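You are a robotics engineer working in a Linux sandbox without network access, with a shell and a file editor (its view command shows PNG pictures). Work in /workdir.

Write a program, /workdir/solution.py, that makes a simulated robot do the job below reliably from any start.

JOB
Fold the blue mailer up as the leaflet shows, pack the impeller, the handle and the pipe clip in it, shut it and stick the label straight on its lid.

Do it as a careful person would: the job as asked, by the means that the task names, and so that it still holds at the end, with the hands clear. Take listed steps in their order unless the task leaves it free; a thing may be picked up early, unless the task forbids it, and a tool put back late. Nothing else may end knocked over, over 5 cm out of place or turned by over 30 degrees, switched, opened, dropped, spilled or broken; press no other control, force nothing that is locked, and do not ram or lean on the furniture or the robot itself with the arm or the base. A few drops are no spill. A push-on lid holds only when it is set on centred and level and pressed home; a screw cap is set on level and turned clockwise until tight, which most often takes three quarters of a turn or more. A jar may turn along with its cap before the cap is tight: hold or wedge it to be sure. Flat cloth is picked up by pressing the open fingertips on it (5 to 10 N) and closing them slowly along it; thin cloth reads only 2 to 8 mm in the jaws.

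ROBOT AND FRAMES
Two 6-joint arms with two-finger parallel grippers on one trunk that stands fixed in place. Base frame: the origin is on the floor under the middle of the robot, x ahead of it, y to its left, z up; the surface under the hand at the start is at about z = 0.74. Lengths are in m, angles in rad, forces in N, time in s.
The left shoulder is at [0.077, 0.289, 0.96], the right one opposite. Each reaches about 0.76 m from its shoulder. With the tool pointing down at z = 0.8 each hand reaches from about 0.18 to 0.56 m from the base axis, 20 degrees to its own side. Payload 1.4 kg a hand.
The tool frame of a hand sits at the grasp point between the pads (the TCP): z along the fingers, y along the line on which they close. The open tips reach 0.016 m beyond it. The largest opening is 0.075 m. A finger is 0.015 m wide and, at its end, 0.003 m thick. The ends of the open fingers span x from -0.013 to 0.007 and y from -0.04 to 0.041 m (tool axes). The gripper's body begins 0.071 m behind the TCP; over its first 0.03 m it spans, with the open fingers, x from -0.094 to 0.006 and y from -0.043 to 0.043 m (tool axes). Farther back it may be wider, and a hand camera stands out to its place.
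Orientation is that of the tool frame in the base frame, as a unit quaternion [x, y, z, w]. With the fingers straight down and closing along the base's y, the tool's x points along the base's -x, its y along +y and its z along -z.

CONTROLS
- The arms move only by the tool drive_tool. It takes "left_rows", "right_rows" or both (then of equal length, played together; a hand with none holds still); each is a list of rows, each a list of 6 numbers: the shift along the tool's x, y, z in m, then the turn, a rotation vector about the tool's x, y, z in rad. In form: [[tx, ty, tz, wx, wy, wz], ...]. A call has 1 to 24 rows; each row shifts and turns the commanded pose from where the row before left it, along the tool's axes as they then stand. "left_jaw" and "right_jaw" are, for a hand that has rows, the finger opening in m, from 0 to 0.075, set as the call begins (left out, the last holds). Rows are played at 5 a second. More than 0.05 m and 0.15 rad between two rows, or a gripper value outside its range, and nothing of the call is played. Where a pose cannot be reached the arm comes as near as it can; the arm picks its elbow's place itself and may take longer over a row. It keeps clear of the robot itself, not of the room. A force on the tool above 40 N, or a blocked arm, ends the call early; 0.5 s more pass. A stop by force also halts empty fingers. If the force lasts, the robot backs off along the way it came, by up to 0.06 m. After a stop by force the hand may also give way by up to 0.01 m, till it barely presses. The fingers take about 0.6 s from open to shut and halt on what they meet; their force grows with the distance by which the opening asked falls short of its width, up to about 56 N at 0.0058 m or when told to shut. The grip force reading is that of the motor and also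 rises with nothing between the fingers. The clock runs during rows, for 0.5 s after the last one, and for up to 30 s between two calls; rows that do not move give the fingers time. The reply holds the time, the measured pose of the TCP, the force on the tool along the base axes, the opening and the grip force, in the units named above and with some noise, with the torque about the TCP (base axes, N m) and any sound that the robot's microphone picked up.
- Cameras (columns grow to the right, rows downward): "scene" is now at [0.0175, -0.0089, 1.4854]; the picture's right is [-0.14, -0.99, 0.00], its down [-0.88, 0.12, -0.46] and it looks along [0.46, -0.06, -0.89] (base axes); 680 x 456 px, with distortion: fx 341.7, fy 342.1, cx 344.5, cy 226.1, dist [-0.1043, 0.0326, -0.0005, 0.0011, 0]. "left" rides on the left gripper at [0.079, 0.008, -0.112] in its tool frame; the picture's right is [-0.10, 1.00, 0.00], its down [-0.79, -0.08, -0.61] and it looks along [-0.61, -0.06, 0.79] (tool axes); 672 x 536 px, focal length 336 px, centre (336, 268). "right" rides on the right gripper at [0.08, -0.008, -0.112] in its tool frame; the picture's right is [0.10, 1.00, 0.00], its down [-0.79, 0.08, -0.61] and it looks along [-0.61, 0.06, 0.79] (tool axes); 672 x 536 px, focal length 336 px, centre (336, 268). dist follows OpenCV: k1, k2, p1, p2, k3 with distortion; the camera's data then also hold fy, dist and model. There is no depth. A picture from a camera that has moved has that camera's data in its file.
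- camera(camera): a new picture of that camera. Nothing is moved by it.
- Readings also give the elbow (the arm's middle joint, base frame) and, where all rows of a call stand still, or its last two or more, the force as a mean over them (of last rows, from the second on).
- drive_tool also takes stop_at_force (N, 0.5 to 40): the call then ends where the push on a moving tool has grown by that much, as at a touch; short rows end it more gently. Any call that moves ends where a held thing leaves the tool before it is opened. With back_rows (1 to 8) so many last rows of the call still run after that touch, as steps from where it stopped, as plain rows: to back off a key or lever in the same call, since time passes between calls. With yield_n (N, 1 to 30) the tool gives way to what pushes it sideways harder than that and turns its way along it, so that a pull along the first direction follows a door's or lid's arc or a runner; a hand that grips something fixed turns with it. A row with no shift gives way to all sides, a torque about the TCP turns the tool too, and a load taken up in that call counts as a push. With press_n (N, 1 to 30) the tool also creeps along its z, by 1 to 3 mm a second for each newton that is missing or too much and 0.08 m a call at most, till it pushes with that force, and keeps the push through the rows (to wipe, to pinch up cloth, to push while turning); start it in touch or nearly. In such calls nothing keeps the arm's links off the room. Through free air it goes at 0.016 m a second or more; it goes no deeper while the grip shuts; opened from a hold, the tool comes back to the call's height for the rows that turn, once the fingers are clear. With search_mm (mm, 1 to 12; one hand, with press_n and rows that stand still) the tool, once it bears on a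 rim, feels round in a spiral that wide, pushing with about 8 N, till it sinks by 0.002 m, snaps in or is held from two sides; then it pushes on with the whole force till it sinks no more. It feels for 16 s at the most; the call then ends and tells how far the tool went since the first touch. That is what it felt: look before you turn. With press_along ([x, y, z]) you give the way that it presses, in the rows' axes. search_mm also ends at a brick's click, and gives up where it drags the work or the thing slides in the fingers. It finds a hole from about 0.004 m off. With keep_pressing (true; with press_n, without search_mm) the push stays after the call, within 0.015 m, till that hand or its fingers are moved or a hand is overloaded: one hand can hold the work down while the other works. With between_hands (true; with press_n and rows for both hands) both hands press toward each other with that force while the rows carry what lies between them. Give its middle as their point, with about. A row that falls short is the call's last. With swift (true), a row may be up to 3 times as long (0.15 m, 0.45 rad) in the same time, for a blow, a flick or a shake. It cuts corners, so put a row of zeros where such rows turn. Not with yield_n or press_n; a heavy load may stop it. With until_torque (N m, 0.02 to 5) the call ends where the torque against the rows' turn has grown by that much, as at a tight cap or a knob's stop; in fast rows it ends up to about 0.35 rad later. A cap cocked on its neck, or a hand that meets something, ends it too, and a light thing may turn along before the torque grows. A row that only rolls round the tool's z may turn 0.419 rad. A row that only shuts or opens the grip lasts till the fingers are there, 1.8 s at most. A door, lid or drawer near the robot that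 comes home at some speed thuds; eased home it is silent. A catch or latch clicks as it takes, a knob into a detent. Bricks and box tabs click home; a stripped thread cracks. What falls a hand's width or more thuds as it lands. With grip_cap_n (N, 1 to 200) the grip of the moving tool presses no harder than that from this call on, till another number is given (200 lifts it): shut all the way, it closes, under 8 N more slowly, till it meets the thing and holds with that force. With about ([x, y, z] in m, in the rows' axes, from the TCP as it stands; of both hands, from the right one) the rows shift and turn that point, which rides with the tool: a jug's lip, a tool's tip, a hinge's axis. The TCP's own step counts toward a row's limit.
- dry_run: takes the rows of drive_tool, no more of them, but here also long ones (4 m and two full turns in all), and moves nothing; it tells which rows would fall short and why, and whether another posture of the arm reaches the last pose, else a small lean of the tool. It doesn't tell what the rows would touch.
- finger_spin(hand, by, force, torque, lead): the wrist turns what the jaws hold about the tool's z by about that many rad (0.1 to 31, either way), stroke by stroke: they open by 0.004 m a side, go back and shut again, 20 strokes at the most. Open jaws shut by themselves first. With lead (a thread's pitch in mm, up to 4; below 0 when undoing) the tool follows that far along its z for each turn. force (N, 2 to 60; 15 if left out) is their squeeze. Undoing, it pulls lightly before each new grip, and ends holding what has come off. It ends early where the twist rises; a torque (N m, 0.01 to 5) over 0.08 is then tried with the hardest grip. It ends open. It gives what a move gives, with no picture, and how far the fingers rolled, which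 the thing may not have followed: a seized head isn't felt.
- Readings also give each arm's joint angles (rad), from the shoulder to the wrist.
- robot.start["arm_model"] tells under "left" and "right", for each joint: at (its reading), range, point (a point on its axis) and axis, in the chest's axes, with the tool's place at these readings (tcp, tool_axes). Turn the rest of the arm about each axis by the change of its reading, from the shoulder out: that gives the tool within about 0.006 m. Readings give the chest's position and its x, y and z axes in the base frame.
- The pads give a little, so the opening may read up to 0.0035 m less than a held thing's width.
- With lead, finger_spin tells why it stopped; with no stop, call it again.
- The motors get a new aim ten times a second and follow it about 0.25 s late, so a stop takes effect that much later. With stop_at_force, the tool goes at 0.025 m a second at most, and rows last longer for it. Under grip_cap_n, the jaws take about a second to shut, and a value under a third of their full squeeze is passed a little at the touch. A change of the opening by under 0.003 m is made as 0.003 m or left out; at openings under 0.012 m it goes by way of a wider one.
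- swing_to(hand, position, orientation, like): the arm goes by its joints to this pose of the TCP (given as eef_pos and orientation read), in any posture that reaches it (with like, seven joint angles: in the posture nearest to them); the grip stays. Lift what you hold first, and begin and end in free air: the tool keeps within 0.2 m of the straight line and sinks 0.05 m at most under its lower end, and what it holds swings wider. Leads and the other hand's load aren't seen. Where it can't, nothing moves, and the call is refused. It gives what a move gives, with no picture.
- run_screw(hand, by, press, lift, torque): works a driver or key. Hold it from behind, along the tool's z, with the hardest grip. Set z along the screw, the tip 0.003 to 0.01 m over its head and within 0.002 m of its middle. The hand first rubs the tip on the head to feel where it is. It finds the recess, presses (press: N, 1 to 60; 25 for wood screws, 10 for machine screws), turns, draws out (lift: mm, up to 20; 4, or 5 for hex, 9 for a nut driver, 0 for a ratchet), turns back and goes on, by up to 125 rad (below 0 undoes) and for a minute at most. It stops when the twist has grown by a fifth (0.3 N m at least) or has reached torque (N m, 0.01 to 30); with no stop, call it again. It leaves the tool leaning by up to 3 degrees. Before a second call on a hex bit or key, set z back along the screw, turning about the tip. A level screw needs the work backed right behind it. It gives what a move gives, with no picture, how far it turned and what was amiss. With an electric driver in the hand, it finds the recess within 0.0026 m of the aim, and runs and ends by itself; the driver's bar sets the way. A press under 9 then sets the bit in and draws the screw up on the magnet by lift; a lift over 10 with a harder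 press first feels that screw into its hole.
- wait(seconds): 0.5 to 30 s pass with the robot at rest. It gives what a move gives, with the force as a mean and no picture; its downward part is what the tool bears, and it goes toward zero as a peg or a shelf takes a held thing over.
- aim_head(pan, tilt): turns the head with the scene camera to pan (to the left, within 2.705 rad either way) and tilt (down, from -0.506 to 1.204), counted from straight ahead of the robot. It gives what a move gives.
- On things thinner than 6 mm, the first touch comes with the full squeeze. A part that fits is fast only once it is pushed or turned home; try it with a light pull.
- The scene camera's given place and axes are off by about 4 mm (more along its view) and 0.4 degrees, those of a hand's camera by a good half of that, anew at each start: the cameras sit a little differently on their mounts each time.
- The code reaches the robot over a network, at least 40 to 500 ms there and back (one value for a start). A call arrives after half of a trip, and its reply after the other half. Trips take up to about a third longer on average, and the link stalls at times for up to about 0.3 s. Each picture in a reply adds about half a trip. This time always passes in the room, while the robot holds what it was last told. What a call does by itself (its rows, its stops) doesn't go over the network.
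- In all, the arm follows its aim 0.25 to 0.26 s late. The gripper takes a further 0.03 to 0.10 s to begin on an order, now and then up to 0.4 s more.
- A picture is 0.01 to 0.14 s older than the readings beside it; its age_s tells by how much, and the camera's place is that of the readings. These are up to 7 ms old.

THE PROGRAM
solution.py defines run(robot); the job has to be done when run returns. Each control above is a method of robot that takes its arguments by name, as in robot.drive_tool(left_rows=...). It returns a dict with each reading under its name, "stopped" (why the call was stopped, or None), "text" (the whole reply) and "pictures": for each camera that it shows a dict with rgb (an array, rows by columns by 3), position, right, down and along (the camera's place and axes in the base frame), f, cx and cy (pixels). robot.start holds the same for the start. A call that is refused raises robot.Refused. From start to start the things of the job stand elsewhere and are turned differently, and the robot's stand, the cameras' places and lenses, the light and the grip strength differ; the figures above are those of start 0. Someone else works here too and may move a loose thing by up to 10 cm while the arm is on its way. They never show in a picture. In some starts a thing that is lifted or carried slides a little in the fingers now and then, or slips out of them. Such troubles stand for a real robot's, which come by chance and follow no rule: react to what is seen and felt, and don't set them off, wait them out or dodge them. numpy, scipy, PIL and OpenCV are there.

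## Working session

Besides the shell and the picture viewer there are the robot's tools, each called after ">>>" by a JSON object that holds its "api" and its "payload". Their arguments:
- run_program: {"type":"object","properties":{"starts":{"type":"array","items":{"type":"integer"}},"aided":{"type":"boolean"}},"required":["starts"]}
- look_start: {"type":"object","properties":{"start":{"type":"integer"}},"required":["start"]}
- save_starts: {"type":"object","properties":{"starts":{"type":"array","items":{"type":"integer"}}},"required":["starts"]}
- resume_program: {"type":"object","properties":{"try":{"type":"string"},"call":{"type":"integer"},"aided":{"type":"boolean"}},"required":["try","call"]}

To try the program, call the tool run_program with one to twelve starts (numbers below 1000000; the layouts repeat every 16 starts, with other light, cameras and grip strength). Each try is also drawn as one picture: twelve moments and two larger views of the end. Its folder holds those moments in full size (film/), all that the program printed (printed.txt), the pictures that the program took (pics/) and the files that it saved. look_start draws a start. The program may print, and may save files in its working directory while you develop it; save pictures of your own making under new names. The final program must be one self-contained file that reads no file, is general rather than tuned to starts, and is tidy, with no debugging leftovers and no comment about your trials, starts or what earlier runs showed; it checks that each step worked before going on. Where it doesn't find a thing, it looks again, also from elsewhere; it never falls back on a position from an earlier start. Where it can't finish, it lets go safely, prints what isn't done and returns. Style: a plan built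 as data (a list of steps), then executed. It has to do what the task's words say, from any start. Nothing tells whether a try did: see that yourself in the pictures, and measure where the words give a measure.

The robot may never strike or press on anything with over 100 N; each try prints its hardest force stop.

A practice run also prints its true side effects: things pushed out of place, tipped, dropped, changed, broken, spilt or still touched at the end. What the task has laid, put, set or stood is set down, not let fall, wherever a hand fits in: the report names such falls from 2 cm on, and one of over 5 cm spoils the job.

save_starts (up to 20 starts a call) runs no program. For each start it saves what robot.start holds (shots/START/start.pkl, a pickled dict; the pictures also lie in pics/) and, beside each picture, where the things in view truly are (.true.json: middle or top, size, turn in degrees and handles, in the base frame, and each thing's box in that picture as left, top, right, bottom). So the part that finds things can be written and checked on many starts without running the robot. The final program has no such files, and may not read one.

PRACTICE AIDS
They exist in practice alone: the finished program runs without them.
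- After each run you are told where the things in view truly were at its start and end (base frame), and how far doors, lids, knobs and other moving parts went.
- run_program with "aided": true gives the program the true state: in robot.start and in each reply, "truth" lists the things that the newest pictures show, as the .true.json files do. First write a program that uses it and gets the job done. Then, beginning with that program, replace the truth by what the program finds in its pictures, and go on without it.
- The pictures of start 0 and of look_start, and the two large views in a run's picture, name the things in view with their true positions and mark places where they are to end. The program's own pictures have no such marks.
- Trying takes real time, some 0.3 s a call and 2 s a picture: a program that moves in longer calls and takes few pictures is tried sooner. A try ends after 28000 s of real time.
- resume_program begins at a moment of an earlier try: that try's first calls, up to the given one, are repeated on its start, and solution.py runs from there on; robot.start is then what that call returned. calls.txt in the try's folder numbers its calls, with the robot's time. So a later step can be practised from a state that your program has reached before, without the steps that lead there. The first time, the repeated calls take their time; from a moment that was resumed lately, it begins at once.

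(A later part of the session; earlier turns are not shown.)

```bash
cd /workdir/src && cat e_rig.py f_fold.py
```

```text
# ---------------------------------------------------------------- the robot

class Rig:
    """The robot's controls in terms of true fingertip poses, and what is known of the scene."""

    def __init__(self, robot):
        self.robot = robot
        self.arms = {hand: Arm(hand, robot.start) for hand in HANDS}
        self.mailer = Tracker(self.arms)
        self.parts, self.label = make_parts(), make_label()
        self.clicks = 0

    def call(self, control, **arguments):
        reply = getattr(self.robot, control)(**arguments)
        self.clicks += sum(line.count("click") for line in reply["text"].split("\n") if line.startswith("heard"))
        if "left_joint angles" in reply:
            for arm in self.arms.values():
                arm.read(reply)
            self.mailer.follow_holder()
        return reply

    def wait(self, seconds):
        self.call("wait", seconds=float(seconds))

    def picture(self, camera):
        view = View(camera, self.call("camera", camera=camera)["pictures"][camera])
        self.mailer.prepare(view)
        return view

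    def look(self, camera):
        return self.mailer.update(self.picture(camera))

    def measure(self, name, likely, low, high, *cameras):
        """A crease's angle in degrees, from the first of the cameras that sees its panel well."""
        self.mailer.expect(name, likely, 10)
        for camera in cameras:
            if self.mailer.find(self.picture(camera), name, low, high) >= 8 and self.mailer.doubt(name) < 2:
                return self.mailer.angle(name)
        return None

    def spot(self, hand, x, y, z, *attitude):
        """A pose in the mailer's frame, with y counted toward the hand's own side."""
        return self.at(x, SIGN[hand] * y, z, aim(hand, *attitude))

    def at(self, x, y, z, axes):
        """A pose given in the mailer's frame, in millimetres."""
        return self.mailer.frame @ pose(np.array([x, y, z]) * MM, axes)

    def along(self, x, y, z):
        return self.mailer.frame[:3, :3] @ np.array([x, y, z], float)

    def where(self, hand):
        """The fingertips in the mailer's frame, in millimetres."""
        return carry(inverse(self.mailer.frame), self.arms[hand].tip[:3, 3]) / MM

    def room(self, hand, path, jaw, *obstacles):
        """How much room (m) the arm has along a path, to its joints' ends, the robot and the obstacles.

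        Each obstacle gives its distances from points while the hand is at a pose.
        Returns the least room up to each pose."""
        arm, other, q, least, out = self.arms[hand], self.arms[OTHER[hand]], None, 0.03, []
        theirs, their_radii = other.balls(other.wanted, other.jaw)
        for target in path:
            q = arm.posture(target, q)
            if q is None:
                break
            middles, radii = arm.balls(q, jaw * MM)
            plinth = np.linalg.norm(np.maximum(middles[:, ::2] - PLINTH, 0), axis=1) - 0.012
            gaps = [plinth, (cdist(middles, theirs) - their_radii).min(1) - 0.012, middles[:, 2] - TABLE + 0.01]
            gaps += [obstacle(middles, target) for obstacle in obstacles]
            least = min(least, np.min(gaps - radii), np.abs(arm.limits.T - q).min() / 10 - 0.006)
            out.append(least)
            if least < 0:
                break
        return np.array(out + [-1] * (len(path) - len(out)))

    def travel(self, hand, target, **options):
        """Go to a pose by the joints."""
        arm = self.arms[hand]
        q = arm.posture(target)
        if q is None:
            raise Trouble(f"the {hand} hand can't reach {np.round(target[:3, 3], 3).tolist()}")
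        steps = np.linspace(arm.wanted, q, 2 + int(np.abs(q - arm.wanted).max() / 0.1))[1:]
        self.move(hand, [arm.chain(k + arm.offset)[0] @ TIP for k in steps], step=60, swing=12, **options)

    def play(self, commands, rest, options):
        """Send joint commands to the arms as rows, followed by rest rows that stand still."""
        rows = {hand: [] for hand in commands}
        for k in range(max(map(len, commands.values())) + rest):
            ends = {hand: (self.arms[hand].sent, qs[min(k, len(qs) - 1)]) for hand, qs in commands.items()}
            steps = [self.arms[hand].step(*ends[hand]) for hand in ends]
            n = 1 + int(max(max(np.linalg.norm(s[:3]) / 0.045, np.linalg.norm(s[3:]) / 0.135) for s in steps))
            for hand, (a, b) in ends.items():
                qs = np.linspace(a, b, n + 1)
                rows[hand] += [self.arms[hand].step(*pair).tolist() for pair in zip(qs, qs[1:])]
                self.arms[hand].sent = b
        for k in range(0, len(rows[hand]), 24):
            reply = self.call("drive_tool", **{hand + "_rows": rows[hand][k:k + 24] for hand in rows}, **options)
            if reply["stopped"] or "out of reach" in reply["text"]:
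                for hand in rows:
                    self.arms[hand].resync()
                if reply["stopped"] and len(rows) == 1:
                    idle = self.arms[OTHER[hand]]
                    kept, idle.sent = idle.sent, idle.q.copy()
                    self.play({idle.hand: [kept]}, 1, {})
                kind = Slipped if "left the tool" in reply["text"] else Trouble
                raise kind(f"the move was cut short: {reply['stopped'] or 'out of reach'}")

    def rebase(self, hand):
        """Give the arm its command anew as a pose, so that no error of the rows before lives on."""
        arm = self.arms[hand]
        arm.resync()
        tool = arm.chain(arm.q)[0]
        self.call("swing_to", hand=hand, position=tool[:3, 3].tolist(), like=np.insert(arm.q, 2, 0).tolist(),
                  orientation=Rotation.from_matrix(tool[:3, :3]).as_quat().tolist())

    def move(self, hand, targets, force=(0, 0, 0), step=25, swing=6, jaw=None, settle=0, rest=2, contact=TIP,
             loaded=False, **options):
        """Take the fingertips through the targets, step mm and swing degrees a row.

        force is the push of the fingertips (one, or one for each target); settle is how often a
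        remaining miss is corrected. Unless the hand is loaded, card that leaves the fingers is no trouble."""
        arm = self.arms[hand]
        targets = targets if isinstance(targets, list) else [targets]
        path, forces = [arm.goal], []
        for target, push in zip(targets, np.broadcast_to(force, (len(targets), 3))):
            piece = between(path[-1], target, step * MM, swing * DEG)
            path += piece
            forces += [push] * len(piece)
        if jaw is not None:
            options[hand + "_jaw"] = jaw * MM
        before, path = arm.q, path[1:]
        for again in (True, True, True, False):
            try:
                self.play({hand: arm.commands(path, forces, contact)}, rest, options)
                break
            except Slipped:
                if loaded or not again:
                    raise
                k = np.argmin([np.linalg.norm((place - arm.tip)[:3, 3]) for place in path])
                path, forces = path[k:], forces[k:]
        for _ in range(settle):
            if np.linalg.norm((arm.tip - path[-1])[:3, 3]) < 0.9 * MM:
                break
            arm.learn(before)
            before = arm.q
            self.play({hand: arm.commands(path[-1:], forces[-1:])}, 1, {})


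# ---------------------------------------------------------------- folding

ELASTIC, KEPT = 13, 0.63
YIELD = {"front": 0.14, "back": 0.14, "lid": 0.13, "tuck": 0.12}


def settles(top):
    """The angle that a crease keeps after it was held at top degrees."""
    return max(0, KEPT * (top - ELASTIC))


def raised(target, mm):
    return pose(UP * mm * MM) @ target


def beside(rig, hand, target, x, y, z):
    """The target shifted along the mailer's axes, by mm, with y counted toward the hand's own side."""
    return pose(rig.along(x, SIGN[hand] * y, z) * MM) @ target


def park(rig, hand):
    """Take a hand up, and out of the head camera's way."""
    here = rig.arms[hand].goal
    if here[2, 3] < 0.9:
        rig.move(hand, raised(here, (0.9 - here[2, 3]) / MM))
    rig.travel(hand, pose((0.3, SIGN[hand] * 0.42, 1.05), aim(hand, -20, 25)))


def hold(rig, hand, x, y, attitude, force=24, z=3):
    """Press the card to the table."""
    def place(over):
        return rig.spot(hand, x, y, z + over, *attitude)

    rig.move(hand, [place(125 - z), place(42)], jaw=0)
    rig.look(hand)
    rig.move(hand, place(7), settle=2)
    rig.move(hand, place(0), step=3, force=-4 * UP)
    rig.move(hand, place(0), force=-force * UP)
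    rig.mailer.shaken(1.5, 0.5)
    rig.show("hold", hand)


def let_go(rig, hand, rise=100):
    here = rig.arms[hand].goal
    rig.move(hand, here, force=-4 * UP)
    rig.move(hand, raised(here, 12), step=4)
    rig.move(hand, raised(here, rise))
    rig.mailer.shaken(2, 0.7)


class Arc:
    """The way of a fingertip round a crease: x, y on the flat blank, off mm outside the card."""

    def __init__(self, rig, hand, name, x, y, off, attitude):
        self.rig, self.hand, self.name, self.attitude = rig, hand, name, attitude
        self.local = np.array([x, y, -off]) * MM
        panel = PANELS[name]
        self.out = np.cross(UP, panel.axis)
        self.radius = (self.local - panel.point) @ self.out
        self.bias = np.zeros(3)

    def place(self, degrees, beyond=0):
        point = carry(self.rig.mailer.posed(self.name, degrees), self.local + self.out * beyond * MM)
        axes = aim(self.hand, *self.attitude(degrees)) if callable(self.attitude) else self.attitude
        return pose(point + self.bias, self.rig.mailer.frame[:3, :3] @ axes)

    def push(self, degrees, inward=0):
        axes = self.rig.mailer.posed(self.name, degrees)[:3, :3]
        torque = YIELD.get(self.name, 0.045) * np.clip(degrees / ELASTIC, 0, 1)
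        return axes @ (UP * torque / self.radius - self.out * inward)

    def polar(self):
        """How far the fingertip is beyond its place (mm), and the crease's angle that it stands for."""
        tip = carry(inverse(self.rig.mailer.posed(self.name, 0)), self.rig.arms[self.hand].tip[:3, 3] - self.bias)
        tip -= PANELS[self.name].point
        angle = (np.arctan2(tip[2], tip @ self.out) - np.arctan2(self.local[2], self.radius)) / DEG
        return (np.hypot(tip[2], tip @ self.out) - np.hypot(self.local[2], self.radius)) / MM, (angle + 90) % 360 - 90

    def follow(self, start, top, inward=0, stride=22):
        """Push the panel round to top degrees, making up for the arm's give on the way."""
        shift, aimed, now = np.zeros(3), start, start
        for _ in range(int((top - start) / stride) + 7):
            angles = np.linspace(aimed, min(top, now + np.clip(0.6 * (top - now), 5, stride)), 5)[1:]
            aimed = angles[-1]
            self.rig.move(self.hand, [pose(shift) @ self.place(a) for a in angles], step=6,
                          force=[self.push(a, inward) for a in angles])
            miss = (self.place(aimed) - self.rig.arms[self.hand].tip)[:3, 3]
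            if inward:
                radial = self.rig.mailer.posed(self.name, aimed)[:3, :3] @ self.out
                miss -= radial * (miss @ radial)
            shift = np.clip(shift + 0.7 * miss, -0.025, 0.025)
            beyond, now = self.polar()
            self.rig.mailer.expect(self.name, now, 8)
            if VERBOSE: self.rig.call('camera',camera=self.hand); self.rig.show(f"   arc {aimed:.0f} now {now:.0f} b{beyond:.0f}", self.hand)
            if now > top - 1.5 or beyond < -12:
                break
        self.rig.show(f"  arc {aimed:.0f} now {now:.0f} b{beyond:.0f} shift{shift*1e3}", self.hand)
        return now

    def back_to(self, start, end):
        angles = np.linspace(start, end, 2 + int(abs(start - end) / 8))[1:]
        self.rig.mailer.expect(self.name, max(end, settles(start)), 8)
        self.rig.move(self.hand, [self.place(a) for a in angles], step=10)


VERBOSE = 0


def prise_wing(rig, hand, press=7):
    """Lift a lid wing by pressing on its edge, so that it stays a little off the table."""
    wing = hand + " wing"
    arc = Arc(rig, hand, wing, 192, SIGN[hand] * 135.7, 0, aim(hand, 0, 18))
    for top in (21, 25, 30, 35):
        rig.move(hand, [raised(arc.place(0, 10), 70), raised(arc.place(0, 10), 20)], jaw=0, settle=1)
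        rig.look(hand)
        rig.move(hand, raised(arc.place(0, 7), 5), settle=2)
        rig.move(hand, raised(arc.place(0, 7), -1), step=2, force=-2 * UP)
        ramp = np.linspace(0.15, 1, 7)
        rig.move(hand, [raised(arc.place(0, 7 - 9 * k), -1) for k in ramp],
                 force=[arc.push(0, press * k) - 2 * UP for k in ramp])
        arc.bias = (rig.arms[hand].tip - arc.place(0))[:3, 3] + UP * 1.5 * MM
        rig.show("edge", hand)
        reached = arc.follow(0, top, press, 12)
        arc.bias = np.zeros(3)
        rig.wait(2)
        rig.move(hand, [arc.place(reached - 3, 16), scoop(rig, hand, 186, 152, 28, 66)], step=7, jaw=0)
        rig.mailer.shaken(2, 1)
        kept = rig.measure(wing, 8, -2, 30, hand, "scene")
        if kept is not None and kept > 5.5:
            return
    raise Trouble("the lid's wing doesn't come off the table")


def scoop(rig, hand, x, y, z, side):
    """The pose that has the tip of the open hand's lower pad at this place."""
    return rig.spot(hand, x, y, z, 0, 18, side) @ pose((0, -SIGN[hand] * 37.5 * MM, 0))


def lift_back(rig, hand):
    """Slide the lower finger under the wing and the lid, and lift them till the back wall keeps an angle."""
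    s = SIGN[hand]
    rig.move(hand, scoop(rig, hand, 186, 152, 22, 66), jaw=75, settle=1)
    rig.look(hand)
    rig.move(hand, scoop(rig, hand, 186, 146, 7, 66), settle=2)
    rig.move(hand, [scoop(rig, hand, 186, y, z, 66) for y, z in ((144, 2), (120, 2))], step=4, force=-1.5 * UP)
    rig.call("camera", camera=hand); rig.show("in", hand)
    rig.move(hand, [scoop(rig, hand, 186, y, z, 67) for y, z in ((105, 6), (85, 8), (64, 9))], step=5,
             force=[rig.along(0, -s * f, 0.5) for f in (0.5, 1, 1.5)])
    rig.call("camera", camera=hand); rig.show("root", hand)
    angles = np.array([10, 20, 32, 44, 54])
    arc = [scoop(rig, hand, 56.5 + 130 * cos(a), 64, 130 * sin(a), min(84, 67 + a)) for a in angles]
    rig.move(hand, arc, step=6, force=[rig.along(-sin(a), -s * 0.5, cos(a)) * min(1.3, a / 12) for a in angles])
    rig.call("camera", camera=hand); rig.show("up", hand)
    rig.wait(3)
    rig.move(hand, [arc[2], scoop(rig, hand, 182, 70, 28, 76), scoop(rig, hand, 182, 165, 28, 72)], step=10)
    rig.mailer.shaken(3, 1.5)
    rig.mailer.expect("lid", 2, 3)
    rig.mailer.expect(hand + " wing", 8, 4)
    kept = rig.measure("back", 21, 0, 45, "scene", hand)
    if kept is None or kept < 12:
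        raise Trouble("the back wall doesn't come off the table")


def behind_lid(rig, hand, lean):
    """Put the fingertips behind the tuck flap, from the side. Returns their way round the back crease."""
    def attitude(a):
        return np.interp(a, [90, 140], [0, 12]), np.interp(a, [90, 140], [lean, 8]), np.interp(a, [90, 140], [72, 52])

    arc = Arc(rig, hand, "back", 258, SIGN[hand] * 58, 15, attitude)
    start = rig.mailer.angle("back") - 2
    rig.move(hand, [beside(rig, hand, arc.place(start), -20, 110, 30), beside(rig, hand, arc.place(start), 0, 36, 16)],
             jaw=0, settle=1)
    rig.look(hand)
    rig.move(hand, arc.place(start), step=10, settle=1)
    return arc, start


def leave_lid(rig, hand, arc, reached):
    """Let the back wall spring back, and see where it stays."""
    arc.back_to(reached, 72)
    rig.move(hand, [beside(rig, hand, arc.place(72), 0, 75, 30), rig.spot(hand, 30, 230, 190, 0, 10, 40)])
    rig.mailer.expect("lid", 1, 3)
    return rig.measure("back", 86, 60, 102, "scene", hand)


def raise_back(rig, hand):
    """Push the back wall upright by the tuck flap, lay it over the base and press its crease."""
    other, s = OTHER[hand], SIGN[hand]
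    arc, start = behind_lid(rig, hand, 15)
    arc.back_to(arc.follow(start, 92, stride=25), 40)
    let_go(rig, other, 50)
    hold(rig, other, 20, 148, (0, 4, 25), force=18)
    arc.follow(40, 142, stride=25)
    way = [Arc(rig, hand, "back", x, s * y, off, aim(hand, *posture)) for x, y, off, posture in
           ((225, 52, 10, (25, 8, 40)), (185, 46, 6, (45, 10, 25)), (150, 42, 4, (65, 12, 10)), (112, 40, 3, (75, 12, 0)))]
    root = way[-1]
    rig.move(hand, [part.place(a) for part, a in zip(way, (140, 137, 135, 133))], step=10,
             force=[part.push(135) for part in way])
    press = 3
    for _ in range(7):
        rig.move(hand, root.place(147), step=3, force=press * root.push(147) * root.radius / YIELD["back"], rest=8)
        rig.show(f"press {press:.1f} polar {root.polar()[1]:.1f}", hand)
        press = np.clip(press + 0.3 * (148 - root.polar()[1]), 2, 12)
    rig.move(hand, [part.place(125) for part in (*way[::-1], arc)], step=12)
    for side in HANDS:
        rig.mailer.expect(side + " back ear", -8, 5)
    leave_lid(rig, hand, arc, 125)
    let_go(rig, other, 110)


def flatten_wing(rig, hand):
    """Pinch the wing and the lid together, so that the wing clears the side wall later on."""
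    def place(out):
        grip = pose(np.array([190, SIGN[hand] * (68 + out), out / 12]) * MM, about("y", 90) @ aim(hand, 90, 55))
        return rig.mailer.poses["lid"] @ grip

    rig.move(hand, [raised(place(110), 30), place(85)], jaw=50, settle=1)
    rig.look(hand)
    rig.move(hand, place(0), step=12, settle=1)
    rig.move(hand, place(0), jaw=0, rest=8)
    rig.call("camera", camera=hand); rig.show("pinched", hand)
    rig.move(hand, place(0), jaw=40, rest=3)
    rig.move(hand, [place(85), raised(place(120), 30)], step=15)
    rig.mailer.shaken(2, 1)
    rig.mailer.expect("back", rig.mailer.angle("back"), 4)
    rig.measure(hand + " wing", 4, -8, 20, hand, "scene")


def right_back(rig, hand):
    """Undo the lean that the back wall has taken."""
    arc, start = behind_lid(rig, hand, 25)
    leave_lid(rig, hand, arc, arc.follow(start, 103))


def grip_place(hand, y, radius, lean):
    """The fingertips' pose on the flat front wall, for a grip from its free edge."""
    return pose(np.array([-56.5 - radius, SIGN[hand] * y, 0]) * MM, about("y", -90) @ aim(hand, 90, lean))


def swing_front(rig, hand, grip, start, end, press=3):
    """Turn the gripped front wall about its crease, the table bearing the base."""
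    angles = np.linspace(start, end, 2 + int(abs(end - start) / 8))[1:]
    rig.move(hand, [rig.mailer.posed("front", a) @ grip for a in angles], force=-press * UP, step=10)
    rig.mailer.expect("front", end, 3)


def raise_front(rig, hand):
    """Rock the blank back by its lid, take the front wall out of the air and fold it on the table."""
    other, back = OTHER[hand], rig.mailer.angle("back")
    lid = Arc(rig, other, "back", 222, SIGN[other] * 10, -5, lambda a: (35, 45, -20))
    grip = grip_place(hand, 45, 36, 32)
    fork = pose(rig.along(-12, 0, 15) * MM) @ rig.mailer.posed("front", 58) @ grip
    rig.move(other, [raised(lid.place(back + 24), 10), lid.place(back + 7)], settle=1)
    rig.move(hand, [pose(rig.along(-32, -SIGN[other] * 20, 50) * MM) @ fork, pose(rig.along(-32, 0, 12) * MM) @ fork], jaw=56, settle=1)
    rig.look(hand)
    rig.move(other, [lid.place(back - a, -a / 4) for a in (0, 10, 20, 30, 40)], step=7)
    rig.call("camera", camera=hand); rig.show("tipped", other)
    rig.move(hand, fork, step=8, settle=1)
    rig.call("camera", camera=hand); rig.show("fork", hand)
    rig.move(hand, fork, jaw=18)
    rig.move(other, [lid.place(back - a) for a in (30, 15, 0, -12)], step=12)
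    rig.move(hand, fork, jaw=0, rest=4)
    rig.call("camera", camera=hand); rig.show("shut", hand)
    rig.move(other, rig.spot(other, 40, 210, 200, 0, 10, 30))
    rig.move(hand, rig.mailer.posed("front", 58) @ grip, force=-3 * UP, step=5)
    rig.call("camera", camera=hand); rig.show("down", hand)
    swing_front(rig, hand, grip, 58, 102)
    rig.wait(5)
    rig.call("camera", camera="scene"); rig.show("over", hand)
    swing_front(rig, hand, grip, 102, 60, 1)
    rig.move(hand, rig.arms[hand].goal, jaw=30, rest=3)
    rig.mailer.shaken(10, 4)
    rig.mailer.expect("back", back - 16, 6)
    rig.measure("front", 55, 35, 80, "scene", hand)


def hold_front(rig, hand, y=25, lean=35):
    """Take the front wall by its faces and hold it upright on the table."""
    grip, start = grip_place(hand, y, 38, lean), max(58, rig.mailer.angle("front"))

    def place(back):
        return rig.mailer.posed("front", start) @ grip @ pose((0, 0, -back * MM))

    rig.move(hand, place(55), jaw=40, settle=1)
    rig.look(hand)
    rig.move(hand, place(0), step=10, settle=1)
    rig.move(hand, place(0), jaw=0, rest=4)
    swing_front(rig, hand, grip, start, 85, 4)
    bear_down(rig, hand, 10)
    rig.mailer.shaken(4, 2)
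    rig.mailer.expect("front", 85, 3)
    rig.look(hand)
    rig.look("scene")
    rig.mailer.ride(hand)
    rig.show("held", hand)


def survey(rig, hand):
    """Take the hand's camera over its side of the box."""
    rig.move(hand, rig.spot(hand, -8, 100, 135, 90, 12, -10))


def fold_ear(rig, hand, wall):
    """Swing an ear into the box and on, until it rests along the side."""
    def attitude(b):
        if wall == "front":
            return np.interp(b, [0, 30], [75, 90]), 50, np.interp(b, [0, 30, 125, 150], [-12, 0, 0, 8])
        return np.interp(b, [30, 100], [0, -25]), np.interp(b, [30, 100], [7, 0]), np.interp(b, [30, 100], [54, 62])

    arc = Arc(rig, hand, f"{hand} {wall} ear", -92 if wall == "front" else 76, SIGN[hand] * 122, 6, attitude)
    top, kept = 148, rig.mailer.angle(arc.name)
    rig.mailer.expect(arc.name, kept, 4)
    for _ in range(3):
        start = min(40, kept - 24)
        rig.move(hand, [beside(rig, hand, arc.place(start), 0, 48, up) for up in (80, 15)], jaw=0, settle=1)
        rig.look(hand)
        rig.move(hand, arc.place(start), step=10, settle=1)
        reached = arc.follow(start, top)
        rig.wait(6)
        arc.back_to(reached, 60)
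        rig.move(hand, [raised(arc.place(55, 30), 10), raised(arc.place(55, 55), 60)])
        survey(rig, hand)
        rig.mailer.shaken(2, 1)
        rig.mailer.expect("back", rig.mailer.angle("back"), 8)
        kept = rig.measure(arc.name, settles(reached), -12, 110, hand, "scene")
        if kept is None:
            kept = settles(reached)
        if kept > 80:
            return
        top = min(160, reached + 8)
    raise Trouble(f"the {arc.name} springs back to {kept:.0f} degrees")


def bear_down(rig, hand, force):
    rig.move(hand, rig.arms[hand].goal, force=-force * UP)


def astride(rig, hand, y, z, jaw, side):
    """The pose that has the outer of the two fingertips at y, z beside the box."""
    place = rig.spot(hand, np.interp(z, [20, 55], [23, -4]), y, z, 0, np.interp(z, [20, 55], [46, 36]), side)
    return place @ pose((0, -SIGN[hand] * jaw / 2 * MM, 0))


def wipe_wall(rig, hand, stations):
    """With the outer finger backing the outer wall, wipe the inner wall down and against it."""
    shift, arm = np.zeros(3), rig.arms[hand]
    for z, jaw, side, inward in stations:
        target = astride(rig, hand, 91, z, jaw, side)
        rig.move(hand, pose(shift) @ target, step=4, swing=4, force=rig.along(0, -SIGN[hand] * inward, -inward), jaw=jaw)
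        miss = (target - arm.tip)[:3, 3]
        shift = np.clip(shift + 0.6 * (miss - rig.along(0, 1, 0) * (miss @ rig.along(0, 1, 0))), -0.02, 0.02)
        rig.call("camera", camera=hand); rig.show(f"stroke {z} {jaw} {shift*1e3}", hand)


def leave_wall(rig, hand):
    rig.move(hand, astride(rig, hand, 104, 36, 50, 5), jaw=50, step=6)
    rig.move(hand, [astride(rig, hand, y, z, 75, side) for y, z, side in ((115, 56, 25), (145, 56, 50), (185, 90, 55))],
             jaw=75, step=12)
    rig.call("camera", camera=hand); rig.show(f"left", hand)


def curl_wall(rig, hand, edge, roll):
    """Raise a side's outer wall and roll its inner wall over the ears."""
    s, other, inner = SIGN[hand], OTHER[hand], hand + " inner"
    held, frame = rig.arms[other].goal, rig.mailer.frame

    def rolled(degrees):
        return frame @ pivot(np.array([0, -s * edge * MM, 0]), (s * degrees * DEG, 0, 0)) @ inverse(frame) @ held

    def finger(total, jaw, lean, side):
        """The pose that has the inner finger on the inner wall, at total degrees from flat."""
        curl = max(0, total - 90) / 2
        point = carry(rig.mailer.posed(inner, curl, curl, min(90, total)), np.array([-4, s * 203, -3]) * MM)
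        axes = rig.mailer.frame[:3, :3] @ aim(hand, 0, lean, side)
        return pose(point + axes[:, 1] * s * (jaw / 2 + 2) * MM, axes)

    rig.move(hand, rig.spot(hand, 0, 250, 50, 0, 15, 64), jaw=0, settle=1)
    rig.look(hand)
    bear_down(rig, other, 3)
    rig.mailer.ride(None)
    grip = rig.arms[other].q
    rig.move(other, [rolled(roll * k / 3) for k in (1, 2, 3)], force=-2 * UP, swing=3)
    rig.move(hand, rig.spot(hand, 0, 185, 46, 0, 15, 64), step=12)
    rig.move(other, [rolled(roll * k / 3) for k in (2, 1, 0)], force=-4 * UP, swing=3)
    rig.mailer.holder, rig.mailer.held_at = other, grip
    bear_down(rig, other, 8)
    rig.mailer.shaken(3, 1)
    rig.move(hand, [finger(a, 0, lean, side) for a, lean, side in ((35, 15, 64), (50, 20, 64), (70, 30, 60), (88, 36, 55))],
             step=9, force=rig.along(0, -s * 0.7, 0.5))
    rig.call("camera", camera=hand); rig.show("up", hand)
    rig.move(hand, finger(100, 60, 36, 52), jaw=60, step=10)
    rig.move(hand, [finger(130, 60, 36, 45), finger(158, 60, 36, 36)], step=6, force=rig.along(0, -s * 1.5, -1))


WIPE = ((57, 48, 26, 4), (56, 38, 14, 4), (50, 34, 2, 4), (40, 32, 0, 3.5), (28, 30, 0, 3), (20, 30, 0, 2.5), (19, 30, 0, 2))


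def lock_wall(rig, hand):
    """Pinch the inner wall to the outer one, and ease the pinch while the palm presses the ridge home."""
    arm = rig.arms[hand]
    clicks = rig.clicks
    for down in (20, 27, 33):
        rig.move(hand, arm.tip, jaw=0, grip_cap_n=32, force=rig.along(0, -SIGN[hand], 1), rest=9)
        rig.call("camera", camera=hand); rig.show(f"close", hand)
        seat = raised(arm.tip, -6)
        rig.move(hand, [seat] * 3, force=[-down * k * UP for k in (0.3, 0.7, 1)], contact=PALM, rest=4)
        rig.show(f"press {down}", hand)
        rig.move(hand, seat, force=-down * UP, contact=PALM, jaw=13, grip_cap_n=200, rest=5)
        rig.call("camera", camera=hand); rig.show(f"eased", hand)
        rig.move(hand, raised(seat, 8), jaw=20)
        if rig.clicks >= clicks + 2:
            break
    else:
        leave_wall(rig, hand)
        raise Trouble(f"the tabs of the {hand} wall didn't click")
    for name, degrees in (("outer", 90), ("top", 90), ("inner", 90), ("front ear", 90), ("back ear", 90)):
        rig.mailer.expect(f"{hand} {name}", degrees, 1)
    for name in ("front", "back"):
        rig.mailer.expect(name, 88.5, 1.5)


def hold_wall(rig, hand):
    """Hold the box by the locked side wall that the fingers are astride."""
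    rig.mailer.ride(None)
    rig.move(hand, raised(rig.arms[hand].tip, 5), jaw=7, rest=5)
    bear_down(rig, hand, 4)
    rig.mailer.ride(hand)
    rig.show("wall held", hand)


def let_wall_go(rig, hand):
    if rig.mailer.holder == hand:
        rig.mailer.ride(None)
    here = rig.arms[hand].tip
    rig.move(hand, here, jaw=32, rest=3)
    rig.move(hand, [beside(rig, hand, here, -30, 0, 62), beside(rig, hand, here, -50, 110, 120)], step=15)
    rig.mailer.shaken(4, 2)


def let_front_go(rig, hand):
    here = rig.arms[hand].goal
    rig.move(hand, here, jaw=30, rest=3)
    rig.move(hand, [here @ pose((0, 0, -0.06)), rig.spot(hand, -20, 170, 150, 80, 15, -10)])
    rig.mailer.shaken(4, 2)
    rig.mailer.expect("front", 86, 3)
    rig.look(hand)
    rig.look("scene")


def carry_box(rig, hand, x, y, yaw=0):
    """Slide the held box to a place on the table."""
    for _ in range(2):
        change = pose((x, y, TABLE), about("z", yaw)) @ inverse(rig.mailer.frame)
        rig.move(hand, raised(change @ rig.arms[hand].goal, 2), step=10, swing=4, loaded=True)
        rig.move(hand, raised(rig.arms[hand].goal, -2), force=-8 * UP, loaded=True)
        rig.mailer.shaken(3, 1.5)
        rig.look("scene")
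        rig.show("carried", hand)
        if np.hypot(*(rig.mailer.x[:2] - (x, y))) < 0.012 and abs(rig.mailer.x[2] / DEG - yaw) < 4:
            return
```

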